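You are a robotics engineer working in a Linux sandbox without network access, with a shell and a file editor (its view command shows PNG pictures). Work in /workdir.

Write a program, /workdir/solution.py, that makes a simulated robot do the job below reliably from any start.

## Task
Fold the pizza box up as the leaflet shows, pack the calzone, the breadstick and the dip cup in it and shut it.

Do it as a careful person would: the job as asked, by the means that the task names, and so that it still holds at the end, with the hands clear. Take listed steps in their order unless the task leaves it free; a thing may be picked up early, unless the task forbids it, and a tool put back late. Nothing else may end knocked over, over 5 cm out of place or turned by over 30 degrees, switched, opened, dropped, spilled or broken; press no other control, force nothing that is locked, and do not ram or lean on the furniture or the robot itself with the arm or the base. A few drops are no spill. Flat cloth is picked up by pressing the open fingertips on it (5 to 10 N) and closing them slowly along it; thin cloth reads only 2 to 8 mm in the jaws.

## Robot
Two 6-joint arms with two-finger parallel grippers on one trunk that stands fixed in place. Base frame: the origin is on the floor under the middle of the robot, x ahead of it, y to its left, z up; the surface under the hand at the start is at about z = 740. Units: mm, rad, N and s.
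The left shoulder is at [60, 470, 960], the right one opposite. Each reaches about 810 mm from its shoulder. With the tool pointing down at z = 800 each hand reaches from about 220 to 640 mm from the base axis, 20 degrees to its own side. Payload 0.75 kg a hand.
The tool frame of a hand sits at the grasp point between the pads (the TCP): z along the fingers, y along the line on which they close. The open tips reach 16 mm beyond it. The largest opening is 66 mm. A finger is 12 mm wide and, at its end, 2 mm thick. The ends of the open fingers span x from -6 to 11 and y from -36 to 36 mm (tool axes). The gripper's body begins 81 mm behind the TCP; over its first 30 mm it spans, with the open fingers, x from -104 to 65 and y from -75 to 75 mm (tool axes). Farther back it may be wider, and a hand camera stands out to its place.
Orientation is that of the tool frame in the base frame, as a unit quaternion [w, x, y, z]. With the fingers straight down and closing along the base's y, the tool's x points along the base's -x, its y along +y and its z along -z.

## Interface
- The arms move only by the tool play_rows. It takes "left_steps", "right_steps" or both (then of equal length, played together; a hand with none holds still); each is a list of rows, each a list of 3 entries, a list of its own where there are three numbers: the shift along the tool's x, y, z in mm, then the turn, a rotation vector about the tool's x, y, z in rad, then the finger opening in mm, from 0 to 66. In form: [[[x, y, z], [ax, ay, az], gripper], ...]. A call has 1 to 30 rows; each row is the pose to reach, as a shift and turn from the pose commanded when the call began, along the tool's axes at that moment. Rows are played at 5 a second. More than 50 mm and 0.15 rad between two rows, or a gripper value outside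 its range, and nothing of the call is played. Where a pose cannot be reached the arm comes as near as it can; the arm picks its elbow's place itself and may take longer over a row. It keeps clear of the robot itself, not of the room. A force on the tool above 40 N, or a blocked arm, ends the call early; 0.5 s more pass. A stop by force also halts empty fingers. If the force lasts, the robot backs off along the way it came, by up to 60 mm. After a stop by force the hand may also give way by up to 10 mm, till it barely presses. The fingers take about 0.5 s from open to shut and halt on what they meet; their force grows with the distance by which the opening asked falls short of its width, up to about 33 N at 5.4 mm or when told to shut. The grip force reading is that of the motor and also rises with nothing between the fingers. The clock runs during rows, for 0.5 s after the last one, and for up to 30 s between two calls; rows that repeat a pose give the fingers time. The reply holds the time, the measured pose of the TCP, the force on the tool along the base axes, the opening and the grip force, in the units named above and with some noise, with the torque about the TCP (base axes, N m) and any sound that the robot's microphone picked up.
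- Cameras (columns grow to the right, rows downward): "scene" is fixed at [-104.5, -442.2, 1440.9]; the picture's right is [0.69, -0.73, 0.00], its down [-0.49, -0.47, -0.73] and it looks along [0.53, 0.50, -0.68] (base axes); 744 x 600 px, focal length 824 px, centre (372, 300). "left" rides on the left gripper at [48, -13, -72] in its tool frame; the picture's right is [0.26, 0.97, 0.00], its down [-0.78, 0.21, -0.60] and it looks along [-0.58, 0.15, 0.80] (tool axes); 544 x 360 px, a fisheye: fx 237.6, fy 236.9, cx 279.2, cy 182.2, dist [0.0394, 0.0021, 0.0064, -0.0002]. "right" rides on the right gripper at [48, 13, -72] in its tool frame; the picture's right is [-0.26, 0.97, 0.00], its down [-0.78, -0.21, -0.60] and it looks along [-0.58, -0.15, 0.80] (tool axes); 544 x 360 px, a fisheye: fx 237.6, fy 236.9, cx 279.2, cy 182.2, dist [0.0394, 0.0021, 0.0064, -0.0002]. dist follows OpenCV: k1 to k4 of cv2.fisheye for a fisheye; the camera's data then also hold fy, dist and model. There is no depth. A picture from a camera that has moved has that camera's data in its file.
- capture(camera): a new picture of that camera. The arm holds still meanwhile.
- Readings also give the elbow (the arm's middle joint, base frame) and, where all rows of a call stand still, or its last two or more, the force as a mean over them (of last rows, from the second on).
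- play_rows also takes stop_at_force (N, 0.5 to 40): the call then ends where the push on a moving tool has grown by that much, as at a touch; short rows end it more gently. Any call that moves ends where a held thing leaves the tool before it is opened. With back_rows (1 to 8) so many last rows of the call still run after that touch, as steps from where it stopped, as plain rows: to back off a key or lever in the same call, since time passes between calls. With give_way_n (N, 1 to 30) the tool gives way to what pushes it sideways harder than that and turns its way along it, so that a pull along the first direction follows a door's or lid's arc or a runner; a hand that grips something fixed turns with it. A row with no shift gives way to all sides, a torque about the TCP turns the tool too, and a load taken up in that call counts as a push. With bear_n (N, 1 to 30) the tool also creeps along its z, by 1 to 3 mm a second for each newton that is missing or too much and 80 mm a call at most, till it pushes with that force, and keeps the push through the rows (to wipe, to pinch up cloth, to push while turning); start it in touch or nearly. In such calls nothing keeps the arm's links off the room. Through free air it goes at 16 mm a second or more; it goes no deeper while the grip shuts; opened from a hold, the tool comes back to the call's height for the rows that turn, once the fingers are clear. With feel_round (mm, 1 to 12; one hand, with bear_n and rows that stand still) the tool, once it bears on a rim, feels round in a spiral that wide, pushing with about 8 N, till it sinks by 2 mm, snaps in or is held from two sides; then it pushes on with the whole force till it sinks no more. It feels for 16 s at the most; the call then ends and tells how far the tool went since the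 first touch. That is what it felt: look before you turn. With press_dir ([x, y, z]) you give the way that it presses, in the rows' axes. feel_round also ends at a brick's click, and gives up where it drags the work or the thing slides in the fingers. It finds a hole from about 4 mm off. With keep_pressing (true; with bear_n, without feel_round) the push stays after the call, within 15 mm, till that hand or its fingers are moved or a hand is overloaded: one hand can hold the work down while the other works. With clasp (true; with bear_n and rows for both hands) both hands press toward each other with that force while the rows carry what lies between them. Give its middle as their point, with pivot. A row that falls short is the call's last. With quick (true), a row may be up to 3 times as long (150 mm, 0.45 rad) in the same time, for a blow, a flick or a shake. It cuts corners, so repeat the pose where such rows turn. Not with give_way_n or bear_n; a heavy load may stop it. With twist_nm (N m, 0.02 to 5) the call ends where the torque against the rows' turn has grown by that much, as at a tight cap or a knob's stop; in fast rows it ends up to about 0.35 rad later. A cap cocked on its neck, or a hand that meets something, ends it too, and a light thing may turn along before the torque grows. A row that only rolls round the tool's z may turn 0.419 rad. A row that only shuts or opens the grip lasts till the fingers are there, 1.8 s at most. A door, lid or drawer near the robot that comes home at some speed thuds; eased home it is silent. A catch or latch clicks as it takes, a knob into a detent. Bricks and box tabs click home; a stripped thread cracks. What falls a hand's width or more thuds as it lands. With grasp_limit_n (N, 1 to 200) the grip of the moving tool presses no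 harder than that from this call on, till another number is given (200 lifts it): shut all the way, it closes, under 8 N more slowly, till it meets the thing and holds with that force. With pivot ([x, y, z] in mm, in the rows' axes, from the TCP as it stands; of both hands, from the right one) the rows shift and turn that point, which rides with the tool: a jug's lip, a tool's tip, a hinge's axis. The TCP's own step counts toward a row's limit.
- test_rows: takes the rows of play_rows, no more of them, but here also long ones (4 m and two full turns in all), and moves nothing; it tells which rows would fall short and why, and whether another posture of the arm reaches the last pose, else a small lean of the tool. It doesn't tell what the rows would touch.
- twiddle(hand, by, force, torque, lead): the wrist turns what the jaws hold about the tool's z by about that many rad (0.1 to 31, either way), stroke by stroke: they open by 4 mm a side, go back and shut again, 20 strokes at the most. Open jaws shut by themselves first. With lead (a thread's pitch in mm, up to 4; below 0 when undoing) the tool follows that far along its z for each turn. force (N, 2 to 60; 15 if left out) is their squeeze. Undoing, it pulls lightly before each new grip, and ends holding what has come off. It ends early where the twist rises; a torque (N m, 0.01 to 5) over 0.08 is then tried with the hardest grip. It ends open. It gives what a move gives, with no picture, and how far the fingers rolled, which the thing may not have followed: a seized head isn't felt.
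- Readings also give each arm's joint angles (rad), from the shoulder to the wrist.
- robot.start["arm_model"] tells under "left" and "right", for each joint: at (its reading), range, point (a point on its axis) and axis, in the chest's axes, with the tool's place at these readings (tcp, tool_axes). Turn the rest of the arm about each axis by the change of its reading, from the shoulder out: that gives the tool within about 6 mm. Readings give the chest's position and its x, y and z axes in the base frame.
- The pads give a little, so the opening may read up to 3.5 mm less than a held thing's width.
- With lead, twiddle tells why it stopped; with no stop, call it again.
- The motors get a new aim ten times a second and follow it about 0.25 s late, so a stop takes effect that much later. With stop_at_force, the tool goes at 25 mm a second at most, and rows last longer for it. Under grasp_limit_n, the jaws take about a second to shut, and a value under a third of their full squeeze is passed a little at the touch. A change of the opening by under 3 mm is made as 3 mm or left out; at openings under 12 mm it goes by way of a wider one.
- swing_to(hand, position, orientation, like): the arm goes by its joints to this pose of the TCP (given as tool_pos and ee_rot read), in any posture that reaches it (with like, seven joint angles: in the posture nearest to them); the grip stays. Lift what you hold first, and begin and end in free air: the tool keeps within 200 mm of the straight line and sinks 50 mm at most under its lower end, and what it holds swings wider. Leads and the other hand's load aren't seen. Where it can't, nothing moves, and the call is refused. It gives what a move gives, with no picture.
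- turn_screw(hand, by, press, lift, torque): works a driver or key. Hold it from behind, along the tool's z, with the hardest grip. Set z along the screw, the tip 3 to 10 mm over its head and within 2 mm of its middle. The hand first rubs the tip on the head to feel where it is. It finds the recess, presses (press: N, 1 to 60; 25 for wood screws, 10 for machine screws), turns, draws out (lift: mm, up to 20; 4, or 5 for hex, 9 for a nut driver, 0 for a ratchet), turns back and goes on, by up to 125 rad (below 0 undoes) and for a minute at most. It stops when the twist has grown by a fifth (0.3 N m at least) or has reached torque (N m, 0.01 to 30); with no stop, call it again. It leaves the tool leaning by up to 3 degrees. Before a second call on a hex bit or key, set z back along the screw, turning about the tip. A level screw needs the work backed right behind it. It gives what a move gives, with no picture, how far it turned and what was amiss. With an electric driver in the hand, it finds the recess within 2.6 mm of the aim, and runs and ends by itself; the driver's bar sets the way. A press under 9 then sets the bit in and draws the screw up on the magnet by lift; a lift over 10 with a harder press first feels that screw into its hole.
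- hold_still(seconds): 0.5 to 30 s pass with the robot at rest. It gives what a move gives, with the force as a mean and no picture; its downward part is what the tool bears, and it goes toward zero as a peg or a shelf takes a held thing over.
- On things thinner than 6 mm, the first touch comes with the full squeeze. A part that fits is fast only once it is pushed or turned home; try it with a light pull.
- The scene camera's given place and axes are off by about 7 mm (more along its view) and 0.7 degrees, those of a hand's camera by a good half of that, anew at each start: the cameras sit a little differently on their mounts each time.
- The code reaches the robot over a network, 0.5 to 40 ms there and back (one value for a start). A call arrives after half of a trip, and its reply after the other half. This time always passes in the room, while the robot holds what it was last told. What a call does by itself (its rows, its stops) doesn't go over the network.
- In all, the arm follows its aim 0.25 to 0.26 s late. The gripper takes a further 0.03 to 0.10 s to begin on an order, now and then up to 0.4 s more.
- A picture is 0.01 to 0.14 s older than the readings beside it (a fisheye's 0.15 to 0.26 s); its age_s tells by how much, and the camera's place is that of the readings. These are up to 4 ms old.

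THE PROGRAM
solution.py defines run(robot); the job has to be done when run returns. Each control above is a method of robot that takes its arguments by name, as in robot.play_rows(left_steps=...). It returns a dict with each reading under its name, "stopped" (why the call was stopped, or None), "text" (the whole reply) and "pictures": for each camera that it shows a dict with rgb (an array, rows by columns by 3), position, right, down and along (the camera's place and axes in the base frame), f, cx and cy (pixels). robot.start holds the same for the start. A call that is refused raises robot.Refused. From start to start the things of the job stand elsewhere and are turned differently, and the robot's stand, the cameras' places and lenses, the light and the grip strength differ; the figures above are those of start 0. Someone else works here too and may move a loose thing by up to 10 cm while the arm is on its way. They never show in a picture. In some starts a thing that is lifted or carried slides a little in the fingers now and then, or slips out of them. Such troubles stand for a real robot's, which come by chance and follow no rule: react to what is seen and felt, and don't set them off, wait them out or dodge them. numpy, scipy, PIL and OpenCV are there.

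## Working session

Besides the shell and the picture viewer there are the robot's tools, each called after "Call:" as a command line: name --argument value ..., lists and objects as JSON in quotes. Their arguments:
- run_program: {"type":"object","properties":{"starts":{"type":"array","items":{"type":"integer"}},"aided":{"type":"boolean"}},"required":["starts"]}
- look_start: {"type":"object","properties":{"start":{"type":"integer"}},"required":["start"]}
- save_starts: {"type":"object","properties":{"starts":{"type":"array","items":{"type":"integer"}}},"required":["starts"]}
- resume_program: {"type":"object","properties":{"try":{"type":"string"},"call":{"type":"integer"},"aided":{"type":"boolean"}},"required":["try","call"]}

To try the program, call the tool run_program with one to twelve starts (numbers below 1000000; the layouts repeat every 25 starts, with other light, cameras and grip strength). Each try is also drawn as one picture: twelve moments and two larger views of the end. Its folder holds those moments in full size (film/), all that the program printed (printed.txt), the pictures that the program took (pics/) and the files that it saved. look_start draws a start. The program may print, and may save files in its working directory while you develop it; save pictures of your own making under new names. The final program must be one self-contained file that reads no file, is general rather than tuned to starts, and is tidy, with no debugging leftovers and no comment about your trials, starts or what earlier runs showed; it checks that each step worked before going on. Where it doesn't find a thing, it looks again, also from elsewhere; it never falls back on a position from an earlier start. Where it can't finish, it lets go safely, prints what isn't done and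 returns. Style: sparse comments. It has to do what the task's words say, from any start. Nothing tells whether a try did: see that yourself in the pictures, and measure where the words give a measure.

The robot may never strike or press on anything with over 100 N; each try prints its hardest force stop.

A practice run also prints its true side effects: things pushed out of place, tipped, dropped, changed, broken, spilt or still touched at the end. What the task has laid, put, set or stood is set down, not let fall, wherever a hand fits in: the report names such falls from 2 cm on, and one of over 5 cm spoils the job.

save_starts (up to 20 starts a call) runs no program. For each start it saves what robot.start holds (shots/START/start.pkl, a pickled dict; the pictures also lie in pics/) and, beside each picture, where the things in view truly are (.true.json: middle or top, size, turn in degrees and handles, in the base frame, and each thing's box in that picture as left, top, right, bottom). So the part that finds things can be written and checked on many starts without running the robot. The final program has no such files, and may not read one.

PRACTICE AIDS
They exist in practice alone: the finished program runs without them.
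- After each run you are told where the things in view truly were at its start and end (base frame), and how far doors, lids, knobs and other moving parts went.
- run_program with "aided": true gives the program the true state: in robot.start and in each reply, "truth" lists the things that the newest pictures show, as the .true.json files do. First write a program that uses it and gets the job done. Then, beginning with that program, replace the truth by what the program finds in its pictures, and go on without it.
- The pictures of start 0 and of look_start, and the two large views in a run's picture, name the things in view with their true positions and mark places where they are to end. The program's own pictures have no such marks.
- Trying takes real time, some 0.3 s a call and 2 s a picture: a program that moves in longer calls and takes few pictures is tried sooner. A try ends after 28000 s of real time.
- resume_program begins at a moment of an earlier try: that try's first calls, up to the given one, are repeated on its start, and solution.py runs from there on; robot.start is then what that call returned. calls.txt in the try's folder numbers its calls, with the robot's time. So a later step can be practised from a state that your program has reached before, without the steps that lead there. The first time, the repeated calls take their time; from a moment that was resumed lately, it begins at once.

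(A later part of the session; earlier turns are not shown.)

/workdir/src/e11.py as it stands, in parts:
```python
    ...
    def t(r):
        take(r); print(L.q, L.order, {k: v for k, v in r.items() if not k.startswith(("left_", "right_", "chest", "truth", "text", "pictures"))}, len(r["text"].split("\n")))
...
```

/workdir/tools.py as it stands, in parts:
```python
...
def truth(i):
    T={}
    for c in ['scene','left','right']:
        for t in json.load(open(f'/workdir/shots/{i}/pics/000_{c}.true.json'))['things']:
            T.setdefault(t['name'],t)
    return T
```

```bash
cd /workdir; ls; wc -l src/*.py
```

```text
__pycache__
avg.py
last.sh
mk.sh
mont.py
pics
rect.py
runs
shots
solution.py
src
start0
t1.py
t2.py
t3.py
t4.py
tools.py
v
   20 src/e1.py
   16 src/e10.py
    8 src/e11.py
   37 src/e2.py
   25 src/e3.py
   19 src/e4.py
   24 src/e5.py
   27 src/e6.py
   51 src/e7.py
   19 src/e8.py
    5 src/e9.py
  131 src/f1.py
  117 src/kin.py
   76 src/motion0.py
  139 src/motion1.py
  180 src/motion2.py
  894 total
```

```bash
cd /workdir; cat src/kin.py src/motion2.py
```

```text
import numpy as np
import cv2
from scipy.spatial.transform import Rotation

X, Y, Z = np.eye(3)
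rad, deg = np.radians, np.degrees


def unit(v):
    v = np.asarray(v, float)
    return v / np.linalg.norm(v)


def turn(vector):
    return cv2.Rodrigues(np.asarray(vector, float))[0]


def turn_of(R):
    return Rotation.from_matrix(R).as_rotvec()


def pose(p=(0, 0, 0), R=None):
    T = np.eye(4)
    T[:3, 3] = p
    if R is not None:
        T[:3, :3] = R
    return T


def inv(T):
    return pose(-T[:3, :3].T @ T[:3, 3], T[:3, :3].T)


def apply(T, points):
    return np.asarray(points, float) @ T[:3, :3].T + T[:3, 3]


def about(point, axis, angle):
    R = turn(np.asarray(axis, float) * angle)
    return pose(np.asarray(point, float) - R @ point, R)


def axes(z, y):
    z = unit(z)
    y = unit(y - z * np.dot(y, z))
    return np.column_stack([np.cross(y, z), y, z])


def blend(A, B, s):
    R = A[:3, :3] @ turn(s * turn_of(A[:3, :3].T @ B[:3, :3]))
    return pose(A[:3, 3] + s * (B[:3, 3] - A[:3, 3]), R)


def gap(A, B):
    return np.linalg.norm(A[:3, 3] - B[:3, 3]), np.linalg.norm(turn_of(A[:3, :3].T @ B[:3, :3]))


class Chain:
    """Kinematics of one arm, from the robot's arm model."""

    def __init__(self, model, chest):
        used = [i for i, a in enumerate(model["axis"]) if np.linalg.norm(a) > 0.5]
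        self.used = used
        self.limits = np.array(model["range"])[used]
        point = np.array(model["point"])[used] + chest
        axis = np.array(model["axis"])[used]
        self.shoulder = point[1]
        self.upper = np.linalg.norm(point[2] - point[1])
        self.fore = np.linalg.norm(point[4] - point[2])
        self.hand = np.linalg.norm(np.array(model["tcp"]) + chest - point[4])
        self.bend = np.arccos((point[2] - point[1])[2] / self.upper) - model["at"][1]
        self.sign = np.sign(axis[0][2])

    def links(self, q):
        """Elbow, wrist, tool pose and the joints' axes."""
        R0 = turn(Z * self.sign * q[0])
        elbow = self.shoulder + R0 @ turn(Y * (q[1] + self.bend)) @ Z * self.upper
        R2 = R0 @ turn(Y * (q[1] + q[2]))
        wrist = elbow + R2[:, 2] * self.fore
        R3 = R2 @ turn(Z * self.sign * q[3])
        R = R3 @ turn(Y * q[4]) @ turn(Z * self.sign * q[5])
        axis = [Z * self.sign, R0[:, 1], R0[:, 1], R2[:, 2] * self.sign, R3[:, 1], R[:, 2] * self.sign]
        return elbow, wrist, pose(wrist + R[:, 2] * self.hand, R), np.array(axis)

    def tool(self, q):
        return self.links(q)[2]

    def jacobian(self, q):
        elbow, wrist, T, axis = self.links(q)
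        point = np.array([self.shoulder, self.shoulder, elbow, wrist, wrist, wrist])
        return np.vstack([np.cross(axis, T[:3, 3] - point).T, axis.T])

    def postures(self, T, margin=0.04):
        """All elbow-up joint sets that reach T."""
        d = T[:3, 3] - T[:3, 2] * self.hand - self.shoulder
        reach = np.linalg.norm(d)
        if not 150 < reach < self.upper + self.fore - 3:
            return []
        heading = np.arctan2(d[1], d[0])
        lean = np.arccos(d[2] / reach)
        a = np.arccos((self.upper ** 2 + reach ** 2 - self.fore ** 2) / (2 * self.upper * reach))
        b = np.arccos((self.fore ** 2 + reach ** 2 - self.upper ** 2) / (2 * self.fore * reach))
        q1 = lean - a - self.bend
        W = (turn(Z * heading) @ turn(Y * (lean + b))).T @ T[:3, :3]
        found = []
        for s in (1, -1):
            q = np.array([self.sign * heading, q1, lean + b - q1,
                          self.sign * np.arctan2(s * W[1, 2], s * W[0, 2]),
                          s * np.arccos(np.clip(W[2, 2], -1, 1)),
                          self.sign * np.arctan2(s * W[2, 1], -s * W[2, 0])])
            if np.all(q > self.limits[:, 0] + margin) and np.all(q < self.limits[:, 1] - margin):
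                found.append(q)
        return found

    def nearest(self, T, q):
        found = self.postures(T)
        return min(found, key=lambda p: np.abs(p - q).sum()) if found else None
STIFFNESS = np.array([75, 300, 310, 58, 115, 12]) * 1000
TIP = np.array([2.5, 0, 16])


LOG = []
class Stuck(Exception):
    pass


class Step:
    """A tool pose with its opening, and the force to exert at a point of the tool."""

    def __init__(self, T, width, push=(0, 0, 0), point=TIP):
        self.T, self.width = T, width
        self.push, self.point = np.array(push, float), np.array(point, float)

    def toward(self, other, s):
        point = self.point + s * (other.point - self.point)
        T = blend(self.T @ pose(self.point), other.T @ pose(other.point), s) @ pose(-point)
        return Step(T, self.width + s * (other.width - self.width), self.push + s * (other.push - self.push), point)


def finger(p, R, width, side=0, push=(0, 0, 0), order=None):
    """The step that puts one fingertip (or the middle between them) at p."""
    point = TIP + Y * side * width / 2
    return Step(pose(p - R @ point, R), width if order is None else order, push, point)


class Hand:
    def __init__(self, robot, name):
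        self.robot, self.name = robot, name
        self.chain = Chain(robot.start["arm_model"][name], np.array([0, 0, 960.]))
        self.offset = np.array({"left": [-1,.6,-.7,1.8,3.3,-2.2], "right": [1.3,.3,0,-2.8,-.4,-.4]}[name]) * 0.01
        self.read(robot.start)
        self.side = np.zeros(6)
        self.step = Step(self.at, 66)
        self.sync()

    def sync(self):
        self.step = Step(self.at.copy(), self.step.width)
        self.aim = self.q + self.offset
        self.strain = self.aim.copy()

    def read(self, r):
        w, x, y, z = r[self.name + "_ee_rot"]
        self.q = np.array(r[self.name + "_joint angles"])[self.chain.used]
        self.raw = pose(r[self.name + "_tool_pos"], Rotation.from_quat([x, y, z, w]).as_matrix())
        self.at = self.chain.tool(self.q + self.offset) @ inv(self.chain.tool(self.q)) @ self.raw
        self.force = np.array(r[self.name + "_wrist_force"])
        self.torque = np.array(r[self.name + "_torque"])
        self.width = r[self.name + "_width"]
        self.squeeze = r[self.name + "_gripper_force"]

    def loads(self, q):
        elbow, wrist, T, axis = self.chain.links(q)
        pivot = np.array([self.chain.shoulder] * 2 + [elbow] + [wrist] * 3)
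        return np.sum(axis * np.cross(wrist + 90 * T[:3, 2] - pivot, -Z), 1) / 1000

    def lead(self, step):
        q = self.chain.nearest(step.T, self.aim)
        if q is None or np.abs(q - self.aim).max() > 0.8:
            raise Stuck(f"{self.name} arm cannot reach {step.T[:3, 3].round()} {self.aim} {q}")
        wrench = np.r_[step.push, np.cross(step.T[:3, :3] @ step.point, step.push)]
        bend = self.chain.jacobian(q).T @ wrench / STIFFNESS
        strain = q + 0.05 * bend
        self.side = np.clip(self.side + (strain - self.strain) / 0.001, -1, 1)
        self.aim, self.step, self.strain = q, step, strain
        load = self.loads(q)
        sag = load * [0, 0.041, 0.027, 0.11, 0.04, 0]
        rub = np.array([0.0016, 0.004 + 0.021 * abs(load[1]), 0.007, 0.0036, 0.0037, 0.0035])
        self.order = q - self.offset - sag + bend + rub * self.side
        return self.chain.tool(self.order)

    def line(self, goals, pace=25, angle=0.1):
        a, out = self.step, []
        for b in goals if isinstance(goals, list) else [goals]:
            d, t = gap(a.T, b.T)
            n = int(max(d / pace, t / angle, np.linalg.norm(b.push - a.push) / 6)) + 1
            out += [a.toward(b, (i + 1) / n) for i in range(n)]
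            a = b
        return out

    def swing(self, goal):
        q0, q1 = self.aim, self.chain.nearest(goal.T, self.aim)
        if q1 is None:
            raise Stuck(f"{self.name} arm cannot reach {goal.T[:3, 3].round()}")
        n = int(np.abs((q1 - q0) / [0.05, 0.05, 0.05, 0.08, 0.08, 0.1]).max()) + 1
        while True:
            path = [self.chain.tool(q0 + (q1 - q0) * i / n) for i in range(n + 1)]
            if all(gap(a, b)[0] < 33 and gap(a, b)[1] < 0.115 for a, b in zip(path, path[1:])):
                return [Step(T, goal.width) for T in path[1:]]
            n += 1


class Rig:
    def __init__(self, robot):
        self.robot = robot
        self.L, self.R = Hand(robot, "left"), Hand(robot, "right")
        self.last = robot.start
        self.things = {}
        self.note(robot.start)
        for h in (self.L, self.R):
            self.anchor(h)
            h.sync()

    def anchor(self, h, T=None):
        T = h.raw.copy() if T is None else T
        x, y, z, w = Rotation.from_matrix(T[:3, :3]).as_quat()
        self.take(self.robot.swing_to(hand=h.name, position=T[:3, 3].tolist(), orientation=[w, x, y, z]))
        h.cmd = T

    def play(self, plans, **k):
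        n = max(len(p) for p in plans.values())
        rows, last = [], {h: h.cmd for h in plans}
        for j in range(n):
            steps = {h: p[min(j, len(p) - 1)] for h, p in plans.items()}
            poses = {h: h.lead(s) for h, s in steps.items()}
            m = int(max(max(gap(last[h], poses[h])[0] / 48, gap(last[h], poses[h])[1] / 0.145) for h in plans)) + 1
            rows += [{h: (blend(last[h], poses[h], (i + 1) / m), steps[h].width) for h in plans} for i in range(m)]
            last = poses
        for i in range(0, len(rows), 30):
            call = {}
            for h in plans:
                part = [(inv(h.cmd) @ row[h][0], row[h][1]) for row in rows[i:i + 30]]
                call[h.name + "_steps"] = [[D[:3, 3].tolist(), turn_of(D[:3, :3]).tolist(), float(np.clip(w, 0, 66))] for D, w in part]
                h.cmd = rows[i:i + 30][-1][h][0]
            r = self.robot.play_rows(**call, **k)
            self.take(r)
            if not r['stopped'] and i + 30 >= len(rows): LOG.extend((h.name, h.order, h.q, h.force, h.torque) for h in plans)
            if r["stopped"]:
                print("STOPPED", r["stopped"][:70])
                for h in plans:
                    h.sync()
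                    self.anchor(h, h.lead(h.step))
                break
        return r

    def take(self, r):
        self.note(r)
        self.L.read(r); self.R.read(r)
        for l in r["text"].split("\n"):
            if l.split(":")[0] not in r and not l.startswith("stop"): print("   TEXT", l[:300])

    def note(self, r):
        self.last = r
        self.things.update({t["name"].replace("pizza box", "").strip(): t for t in r.get("truth", [])})

    def go(self, h, goals, pace=25, angle=0.1, **k):
        return self.play({h: h.line(goals, pace, angle)}, **k)

    def swing(self, h, goal):
        return self.play({h: h.swing(goal)})

    def grip(self, h, width, rows=3, **k):
        s = h.step
        return self.play({h: [Step(s.T, width, s.push, s.point)] * rows}, **k)

    def show(self, h, tag=""):
        s = h.step
        print(tag, h.name[0], "err", (apply(h.at, s.point) - apply(s.T, s.point)).round(1), "rot", deg(turn_of(h.at[:3, :3] @ s.T[:3, :3].T)).round(1), "F", h.force.round(), "w", h.width, h.squeeze, self.truth())

    def snap(self, cam="scene", tag=None):
        r = self.robot.capture(camera=cam)
        self.note(r)
        if tag is not None: print(tag, self.truth())
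        return r

    def angle(self, name):
        return self.things[name]["now"]

    def box(self):
        b = self.things[""]
        return pose([b["centre"][0], b["centre"][1], 740], turn(Z * rad(b["yaw"])))

    def truth(self):
        b = self.things[""]
        s = " ".join("".join(w[0] for w in n.split()) + "=%.0f" % t["now"] for n, t in self.things.items() if "now" in t and abs(t["now"]) > 0.9)
        old = getattr(self, "_old", set()); self._old = set(s.split())
        return f"{b['centre']} {b['yaw']} {b['tilt'] or ''}".replace(".0", "") + " " + " ".join(x for x in s.split() if x not in old)
np.set_printoptions(suppress=True, precision=2, linewidth=200)
```

```bash
cd /workdir; cat src/f1.py src/e10.py; cat mk.sh last.sh mont.py
```

```text
class Pinch:
    def __init__(self, g, h, hinge, out, side, lean=0, depth=4):
        B = g.box()
        self.g, self.h, self.side = g, h, side
        self.out = B[:3, :3] @ np.array([*out, 0.])
        self.foot = apply(B, [*hinge, 2.]) - depth * self.out
        self.lean = turn(self.out * rad(lean))

    def step(self, phi, w, press=0, z=0, order=None, share=0, shove=0, twist=0):
        R = turn(Z * rad(twist)) @ turn(np.cross(self.out, Z) * rad(phi)) @ self.lean @ axes(-Z, -self.side * self.out)
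        s = finger(self.foot + Z * z, R, w, self.side, -Z * press - self.out * shove, order)
        s.point = s.point - Y * self.side * w * share
        return s

    def rebase(self):
        h = self.h
        self.foot[:2] = apply(h.at, TIP + Y * self.side * h.width / 2)[:2]


def fold(g, h, hinge, out, span, side, last=45, lean=0, press=22, force=13, tilt=50, V=0):
    show = g.show if V else lambda *a: None
    p = Pinch(g, h, hinge, out, side, lean); S = p.step
    w0 = span + 11
    low = -deg(3.4 / w0)
    g.swing(h, S(low, w0, z=90))
    g.go(h, [S(low, w0, z=15), S(low, w0, z=5)])
    g.go(h, [S(low, w0, share=0.5), S(low, w0, 16, share=0.5)], pace=10); show(h, 'press')
    g.play({h: [S(low, span + 5, 16, order=0, share=0.5)] * 4 + [S(low, span + 5, press, order=0, share=0.15, shove=4)] * 2}, grasp_limit_n=6); show(h, 'sq')
    rest = 0
    for stage in range(7):
        w = h.width
        done = w < 14
        phi = last if done else tilt
        g.go(h, [S(6, w, press, order=0, shove=4), S(phi, w, press, order=0, shove=4)], angle=0.12, grasp_limit_n=force); show(h, 'tilt')
        if done: break
        if h.width < 14: print("slipped"); break
        p.rebase()
        rest = 0.6 * (rest + phi - 16)
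        guess = span * np.cos(rad(rest)) + 2
        g.go(h, [S(phi, h.width, 12, order=0), S(phi, w0, 12), S(phi, w0, 12), S(0, w0, 12), S(0, guess + 2, 16), S(0, guess, press)], angle=0.12); show(h, 'back')
        g.grip(h, guess - 14, 4); show(h, 'probe')
        if h.width < guess - 11:
            g.play({h: [S(0, w, 14, order=0) for w in np.linspace(h.width, 4, 4)]}); show(h, 'slide')
        p.rebase()
    g.show(h, f'stages {stage + 1}')
    p.rebase()
    g.go(h, [S(phi, w, 12, order=0), S(phi / 2, 14, 12), S(0, 40, 12), S(0, 40, 0), S(0, 40, z=80)]); g.snap(h.name)


def leaning(toward, tilt):
    """Tool axes with the wrist leaning toward a horizontal direction and the jaws level."""
    d = unit([toward[0], toward[1], 0])
    return axes(-Z * np.cos(rad(tilt)) - d * np.sin(rad(tilt)), np.cross(d, Z))


def corner(p, R, width, toward, push=(0, 0, 0)):
    point = TIP + X * 6 * np.clip(R[:, 0] @ toward * 8, -1, 1)
    return Step(pose(p - R @ point, R), width, push, point)


def hold(g, h, spot, R, w=10, press=20):
    p = apply(g.box(), [*spot, 2.])
    g.swing(h, corner(p + 90 * Z, R, w, -Z))
    g.go(h, [corner(p + 10 * Z, R, w, -Z)])
    g.go(h, [corner(p, R, w, -Z), corner(p, R, w, -Z, -Z * press)], pace=5); g.show(h, 'hold')


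def unhold(g, h, up=90):
    s = h.step
    g.go(h, [Step(s.T, s.width, point=s.point), Step(pose(Z * up) @ s.T, s.width, point=s.point)])


def flatten(g, h, hinge, out, side, top=166, r=42):
    B = g.box()
    out = B[:3, :3] @ np.array([*out, 0.]); hinge = apply(B, [*hinge, 1.5])
    R = axes(-Z, side * np.cross(out, Z))
    def S(a, f=0):
        n = out * np.sin(rad(a)) - Z * np.cos(rad(a))
        return corner(hinge + r * (out * np.cos(rad(a)) + Z * np.sin(rad(a))) + 1.5 * n, R, 30, -out, -n * f)
    s = S(42)
    g.swing(h, Step(pose(Z * 60) @ s.T, 30))
    g.go(h, [s, S(70), S(90, 2), S(110, 4), S(top, 6)], pace=12); g.show(h, top)
    g.go(h, [S(120, 3), S(95), S(65), Step(pose(Z * 50) @ S(65).T, 30)], pace=15); g.snap(h.name); g.show(h, 'end')


def ear(g, h, sx, sy, R, top, r=45, z=12):
    B = g.box()
    hinge = np.array([sx * 86.5, sy * 88.2, z])
    def S(a, f=0, up=0):
        d = np.array([-sx * np.sin(rad(a)), sy * np.cos(rad(a)), 0]); n = np.array([sx * np.cos(rad(a)), sy * np.sin(rad(a)), 0])
        return finger(apply(B, hinge + r * d + 8 * n + Z * up), R, 0, 0, -B[:3, :3] @ n * f)
    g.swing(h, S(-20, up=75))
    g.go(h, [S(-20), S(0), S(20, 1), S(45, 1.5), S(70, 2), S(90, 2), S(110, 2.5), S(130, 3), S(top, 3)], pace=12); g.show(h, top)
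    g.go(h, [S(120, 1), S(90), S(60), S(60, up=75)], pace=20); g.snap(h.name); g.show(h, 'end')


def drag(g, h, spot, to):
    R = g.box()[:3, :3] @ axes(-Z, X)
    p = apply(g.box(), [*spot, 2.]); d = np.r_[np.array(to) - g.box()[:2, 3], 0]
    g.swing(h, finger(p + 80 * Z, R, 60))
    g.go(h, [finger(p + 8 * Z, R, 60), finger(p, R, 60), finger(p, R, 60, 0, -10 * Z), finger(p + d, R, 60, 0, -10 * Z + 3 * unit(d))], pace=15); g.show(h, 'drag')
    unhold(g, h)


def nudge(g, h, hinge, out, span, side, tilt, lean):
    p = Pinch(g, h, hinge, out, side, lean); S = p.step
    p.foot[2] += 6 * abs(np.sin(rad(lean)))
    w0 = span + 11
    low = -deg(3.4 / w0)
    g.swing(h, S(low, w0, z=90))
    g.go(h, [S(low, w0, z=15), S(low, w0, z=5)])
    g.go(h, [S(low, w0, share=0.5), S(low, w0, 16, share=0.5)], pace=10)
    g.play({h: [S(low, span + 5, 16, order=0, share=0.5)] * 4 + [S(low, span + 5, 22, order=0, share=0.15, shove=4)] * 2}, grasp_limit_n=6); g.show(h, 'sq')
    w = h.width
    g.go(h, [S(6, w, 22, order=0, shove=4), S(tilt, w, 22, order=0, shove=4)], angle=0.12, grasp_limit_n=13); g.show(h, 'tilt')
    g.go(h, [S(tilt, h.width, 12, order=0), S(tilt, 66, 12), S(tilt, 66, 12), S(0, 66, 12), S(0, 66), S(0, 66, z=90)], angle=0.12); g.show(h, 'up')


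def roll(g, h):
    B = g.box()
    def S(y, z, tilt, lean, w, order=None, push=0):
        R = B[:3, :3] @ turn(X * rad(tilt)) @ turn(-Y * rad(lean)) @ axes(-Z, Y)
        return finger(apply(B, [10, y, z]), R, w, 1, B[:3, 1] * push, order)
    g.swing(h, S(-215, 90, 24, 0, 0))
    g.go(h, [S(-215, 3, 24, 0, 0), S(-196, 3, 24, 0, 0)], pace=15); g.show(h)
    for a in [(-187, 20, 26, 0, 0, 0, 1), (-172, 42, 30, 0, 0, 0, 2), (-150, 58, 30, 5, 0, 0, 2), (-120, 68, 30, 10, 0, 0, 3), (-90, 74, 30, 15, 0, 0, 3), (-76, 72, 30, 20, 16, None, 3),
              (-62, 66, 28, 25, 35, None, 3), (-48, 56, 20, 25, 48, None, 3), (-52, 36, 10, 25, 42, None, 3), (-66, 24, 4, 25, 28, None, 4), (-76, 20, 2, 25, 18, None, 4), (-83, 20, 0, 25, 10, 0, 4)]:
        g.go(h, S(*a), pace=10, grasp_limit_n=20); g.show(h, a[:2])
        if a[0] in (-90, -48, -66): g.snap("left")
    g.grip(h, 0); g.show(h); g.snap("left")
    g.go(h, [S(-75, 20, 0, 25, 26), S(-75, 20, 0, 25, 26), S(-75, 100, 0, 25, 26)]); g.show(h); g.snap("left")
def run(robot):
    g = Rig(robot); L, R = g.L, g.R
    drag(g, L, (0, 30), (375, 150))
    for a in (((-86.5, 0), (-1, 0), 51, 1), ((86.5, 30), (1, 0), 51, -1)):
        fold(g, L, *a)
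    hold(g, R, (0, -70), leaning(g.box()[:3, :3] @ [-0.2, -1, 0], 42))
    flatten(g, L, (-86.5, 45), (-1, 0), 1, 137)
    flatten(g, L, (86.5, 45), (1, 0), -1, 137)
    for sx in (-1, 1): ear(g, L, sx, 1, leaning(g.box()[:3, 1], 35), 150)
    unhold(g, R)
    g.swing(R, finger(apply(g.box(), [0, -200, 150]), leaning(-g.box()[:3, 1], 40), 0))
    hold(g, L, (0, 25), leaning(g.box()[:3, 1], 35))
    for sx in (-1, 1): ear(g, R, sx, -1, leaning(-g.box()[:3, 1], 40), 145)
    g.swing(R, finger(apply(g.box(), [0, -330, 200]), axes(-Z, Y), 0))
    unhold(g, L)
    g.snap(tag='')
#!/bin/bash
cd /workdir; for f in "$@"; do cat src/$f.py; echo; echo; done > solution.py; python3 -m py_compile solution.py
#!/bin/bash
cd /workdir; d=$(ls -d runs/* | tail -1); echo $d; cut -c1-${1:-220} $d/printed.txt
import sys
from PIL import Image
def mont(files,out='v/a.png',cols=2,scale=1.5,gain=1.0,gamma=1.0):
    ims=[Image.open(f).convert('RGB') for f in files]
    w=max(i.width for i in ims); h=max(i.height for i in ims)
    w=int(w*scale);h=int(h*scale)
    rows=(len(ims)+cols-1)//cols
    W=Image.new('RGB',(w*cols,h*rows))
    for j,i in enumerate(ims):
        W.paste(i.resize((int(i.width*scale),int(i.height*scale)),Image.LANCZOS),((j%cols)*w,(j//cols)*h))
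    W.point(lambda v:min(255,int(255*(v*gain/255)**gamma))).save(out)
if __name__=='__main__':
    a=sys.argv[1:]; k={}
    fs=[]
    for x in a:
        if '=' in x:
            n,v=x.split('='); k[n]=v if n=='out' else (int(v) if n=='cols' else float(v))
        else: fs.append(x)
    mont(fs,**k)
```

```bash
cd /workdir; ls runs; ls runs/020_start0 runs/020_start0/pics; cat runs/020_start0/printed.txt | cut -c1-220 | tail -40; ls start0 start0/pics; cat t2.py; cat rect.py tools.py
```

```text
003_start0
004_start0
005_start0
006_start0
006_start17
006_start18
007_start0
008_start0
009_start0
010_start0
011_start0
012_start0
013_start0
014_start0
015_start0
016_start0
017_start0
018_start0
019_start0
020_start0
runs/020_start0:
calls.txt
film
film.png
pics
printed.txt
solution.py

runs/020_start0/pics:
057_left.json
057_left.png
060_scene.json
060_scene.png
065_left.json
065_left.png
[ 0.6  -0.07  2.68 -1.76 -0.46  1.09] [ 0.6  -0.09  2.68 -1.76 -0.47  1.09] {'stopped': None, 't': 103.0, "left joints allow a turn about the tool's z of": [4.014, -1.92]} 20
[ 0.6   0.22  2.7  -1.13 -0.52  0.37] [ 0.67  0.41  2.36 -1.31 -0.45  0.66] {'stopped': None, 't': 104.8, 'left hand out of reach, approached as far as the arm can': "row 6 (row 6: the arm would meet the robot's body; sh
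150 l err [-68.1  60.5  17.8] rot [-0.5 -0.2 -1.1] F [-6.  4. 12.] w 0.0 10.7 [375, 140, 741] 11  ls=68 lbe=3
[ 0.24 -0.26  2.78 -2.06 -0.67  1.11] [ 0.46  0.03  2.49 -1.93 -0.55  1.15] {'stopped': None, 't': 107.4, "left joints allow a turn about the tool's z of": [1.92, -1.92]} 20
end l err [-60.9  66.6  19.6] rot [-0.9 -0.6  1.2] F [ 0. -1. -7.] w 0.0 11.6 [375, 140, 741] 11  ls=69
start0:
pics

start0/pics:
000_left.json
000_left.png
000_right.json
000_right.png
000_scene.json
000_scene.png
exec(open('src/kin.py').read())
import pickle,glob
from rect import project
np.set_printoptions(suppress=True,precision=2,linewidth=200)
# half outline, anticlockwise for x>0 going from front to back
HALF=np.array([(0,-198.7),(31,-198.7),(32,-201.8),(64,-201.8),(65,-198.7),(80.8,-198.7),(83.8,-149.4),(83.8,-142.6),(86.5,-142.6),(88.5,-148),(125.7,-148),(135.7,-128.2),(135.7,-88.2),(137.6,-88.2),(137.6,88.2),(135.7,88.2),(135.7,126.8),(125.7,146.5),(88.5,146.5),(82,147),(94.6,152.6),(105.9,163.4),(115.7,178.2),(124.9,196.6),(124.9,292.3),(82,309.4),(82,316.2),(77.2,316.2),(65.3,358.2),(0,358.2)],float)
SKIP={1,3,6,7,8,12,14,18,25,26}
def samples(H,step=5):
    P=[];N=[];I=[]
    for sx in (1,-1):
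        for i in range(len(H)-1):
            if i in SKIP: continue
            a,b=H[i],H[i+1]; L=np.linalg.norm(b-a); n=max(1,int(L/step))
            t=(b-a)/L
            for s in (np.arange(n)+.5)/n:
                p=a+(b-a)*s
                P.append([p[0]*sx,p[1],3]); N.append([t[1]*sx,-t[0],0]); I.append((i,s))
    return np.array(P),np.array(N),np.array(I)
def moved(p,x):
    R=turn(x[3:6]); q=dict(p); q['position']=p['position']+x[:3]
    for k in('right','down','along'): q[k]=R@p[k]
    return q
def features(rgb):
    f=cv2.GaussianBlur(rgb.astype(np.float32),(0,0),0.7)
    ch=(f[...,0]*.6+f[...,1]*.4-f[...,2])/(f[...,0]*.6+f[...,1]*.4+f[...,2]+20)
    return np.dstack([ch,f[...,0],f[...,2]])
def measure(p,F,Pw,Nw,r):
    uv=project(p,Pw); T=np.cross(Z,Nw); t=project(p,Pw+T*.5)-uv; t/=np.linalg.norm(t,axis=1)[:,None]
    n=np.stack([t[:,1],-t[:,0]],1); n*=np.sign(np.sum(n*(project(p,Pw+Nw*.5)-uv),1))[:,None]
    s=np.arange(-r-3,r+3.01,.5)
    prof=0
    for k in (-1.5,0,1.5):
        g=(uv[:,None]+n[:,None]*s[None,:,None]+k*t[:,None]).astype(np.float32)
        prof=prof+cv2.remap(F,g[...,0],g[...,1],cv2.INTER_LINEAR,borderValue=(0,0,0))/3
    ins,out=prof[:,:-12],prof[:,12:]
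    g=prof[:,4:-8,0]-prof[:,8:-4,0]
    ok=(ins[...,1]>55)&(out[...,2]>40)&(ins[...,0]>0.15)&(ins[...,0]-out[...,0]>0.08)
    sc=g*ok*np.exp(-.5*(s[6:-6]/r)**2)
    k=np.clip(sc.argmax(1),1,sc.shape[1]-2); i=np.arange(len(k))
    a,b,c=g[i,k-1],g[i,k],g[i,k+1]
    d=s[6:-6][k]+.5*np.clip(.5*(a-c)/np.minimum(a-2*b+c,-1e-6),-1,1)
    good=sc[i,k]>0.03
    return uv+n*d[:,None],n,good
def fit(p,B,H=HALF):
    F=features(p['rgb']); P,N,I=samples(H); x=np.zeros(6)
    Pw=apply(B,P); Nw=N@B[:3,:3].T
    prior=np.array([8,8,8,.06,.06,.06])
    for r in (30,24,16,10,6,4,3,3):
        q=moved(p,x)
        see=np.sum((q['position']-Pw)*Nw,1)>0
        Pe=Pw-np.outer(see,Z)*3
        m,n,good=measure(q,F,Pe,Nw,r)
        for it in range(4):
            res=lambda x: np.sum((project(moved(p,x),Pe)-m)*n,1)[good]
            e=res(x); J=np.stack([(res(x+d*prior*1e-3)-e)*1e3 for d in np.eye(6)],1)
            w=1/(1+(e/(r*.25))**2)**2/(r*.25)**2
            x=x-prior*np.linalg.solve(J.T@(J*w[:,None])+np.eye(6),J.T@(w*e)+x/prior)
    cov=np.linalg.inv(J.T@(J*w[:,None])+np.eye(6))*np.outer(prior,prior)
    return dict(x=x,e=e,m=m[good],n=n[good],I=I[good],P=P[good],N=N[good],see=see[good],cov=cov,uv=project(moved(p,x),Pe))
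if __name__=='__main__':
    out=[];ims=[]
    for f in sorted(glob.glob('runs/006*/log.pkl')):
        for e in pickle.load(open(f,'rb')):
            if 'pic' not in e: continue
            r=fit(e['pic'],e['B']); r.update(f=f,log=e); out.append(r)
            if 'start0' in f: print(f[9:16],e['h'],(np.abs(r['e'])<1).sum(),len(r['e']),'%.2f'%np.median(np.abs(r['e'])),r['x'][:3],deg(r['x'][3:]),np.sqrt(np.diag(r['cov']))[:3])
            im=e['pic']['rgb'].copy()
            for u in r['uv']: cv2.circle(im,tuple((u*16).astype(int)),16,(0,0,255),-1,16,4)
            for u in r['m']: cv2.circle(im,tuple((u*16).astype(int)),12,(255,0,0),-1,16,4)
            ims.append(im)
    pickle.dump(out,open('v/fits.pkl','wb'))
    cv2.imwrite('v/a.png',np.vstack([np.hstack(ims[k:k+9:3]) for k in (0,17,35)])[...,::-1])
from tools import *
def project(p,P):
    P=np.asarray(P,float); d=P-p['position']
    x=d@p['right'];y=d@p['down'];z=d@p['along']
    if p.get('model')=='fisheye':
        r=np.hypot(x,y); th=np.arctan2(r,z); k=p['dist']
        td=th*(1+k[0]*th**2+k[1]*th**4+k[2]*th**6+k[3]*th**8)
        s=td/np.maximum(r,1e-9)
        return np.stack([p['f']*x*s+p['cx'],p['fy']*y*s+p['cy']],-1)
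    return np.stack([p['f']*x/z+p['cx'],p['f']*y/z+p['cy']],-1)
def rectify(p,c,yaw,xr,yr,s,z=743):
    a=np.radians(yaw)
    u=np.arange(yr[1],yr[0],-1/s); v=np.arange(xr[1],xr[0],-1/s)
    Y,X=np.meshgrid(u,v)
    P=np.stack([c[0]+X*np.cos(a)-Y*np.sin(a),c[1]+X*np.sin(a)+Y*np.cos(a),0*X+z],-1)
    uv=project(p,P).astype(np.float32)
    return cv2.remap(p['rgb'],uv[...,0],uv[...,1],cv2.INTER_CUBIC)
if __name__=='__main__':
    out=[]
    for i in [6,17]:
        d=load(i);b=truth(i)['pizza box']
        im=rectify(d['pictures']['scene'],b['centre'],b['yaw'],(-160,160),(-220,400),3)
        im=np.clip(im*1.5,0,255).astype(np.uint8)
        for y in range(-200,400,50):
            cv2.line(im,((400-y)*3,0),((400-y)*3,20),(0,255,0));cv2.putText(im,str(y),((400-y)*3,35),0,.5,(0,255,0))
        for x in range(-150,160,50):
            cv2.line(im,(0,(160-x)*3),(20,(160-x)*3),(0,255,0));cv2.putText(im,str(x),(25,(160-x)*3),0,.5,(0,255,0))
        out.append(im)
    cv2.imwrite('v/a.png',np.vstack(out)[...,::-1])
import pickle, json, numpy as np, cv2
def load(i): return pickle.load(open(f'/workdir/shots/{i}/start.pkl','rb'))
def truth(i):
    T={}
    for c in ['scene','left','right']:
        for t in json.load(open(f'/workdir/shots/{i}/pics/000_{c}.true.json'))['things']:
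            T.setdefault(t['name'],t)
    return T
```

View /workdir/start0/pics/000_scene.png

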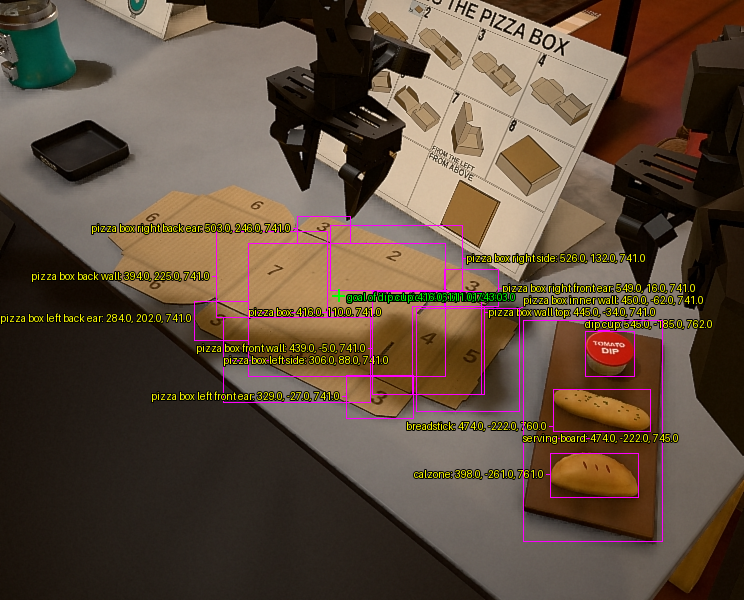

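```bash
cd /workdir; cat > /tmp/a.py <<'E'
from tools import *
for i in range(25):
    T=truth(i); b=T['pizza box']; s=T['serving board']
    o=[(n,t['centre'][:2]) for n,t in T.items() if not n.startswith('pizza') and n not in('serving board','calzone','breadstick','dip cup') and 'centre' in t]
    print(i,[round(v) for v in b['centre'][:2]],b['yaw'],'board',[round(v) for v in s['centre'][:2]],s['yaw'],'|',[(n[:3],[round(v) for v in T[n]['centre'][:2]],T[n].get('yaw')) for n in('calzone','breadstick','dip cup') if n in T], [(n[:6],[round(v) for v in c]) for n,c in o])
print(json.dumps(truth(0)['pizza box'])); print(json.dumps(truth(0)['pizza box inner wall']))
E
PYTHONPATH=. python3 /tmp/a.py
```

```text
Traceback (most recent call last):
  File "/tmp/a.py", line 1, in <module>
    from tools import *
  File "/workdir/tools.py", line 1, in <module>
    import pickle, json, numpy as np, cv2
ModuleNotFoundError: No module named 'cv2'
```

```bash
cd /workdir; echo $PYTHONPATH; cp /tmp/a.py a_.py; python3 a_.py
```

```text
0 [416, 110] 11.0 board [474, -222] -62.0 | [('cal', [398, -261], -55.0), ('bre', [474, -222], -68.0), ('dip', [545, -185], -52.0)] []
1 [447, 127] 39.0 board [456, -206] -78.0 | [('cal', [373, -224], -71.0), ('bre', [456, -206], -84.0), ('dip', [534, -190], -68.0)] []
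2 [382, 43] -19.0 board [453, -251] -95.0 | [('cal', [368, -244], -88.0), ('bre', [453, -251], -101.0), ('dip', [533, -258], -85.0)] []
3 [492, 129] -5.0 board [441, -181] -94.0 | [('cal', [356, -176], -87.0), ('bre', [441, -181], -100.0), ('dip', [521, -187], -84.0)] []Traceback (most recent call last):
  File "/workdir/a_.py", line 3, in <module>
    T=truth(i); b=T['pizza box']; s=T['serving board']
                                    ~^^^^^^^^^^^^^^^^^
KeyError: 'serving board'
```

```bash
cd /workdir; python3 mont.py $(for i in 1 2 3 4 5 6 7 8 9 10 11 12; do echo shots/$i/pics/000_scene.png; done) cols=4 scale=0.5 gamma=0.7
```

```text
(no output)
```

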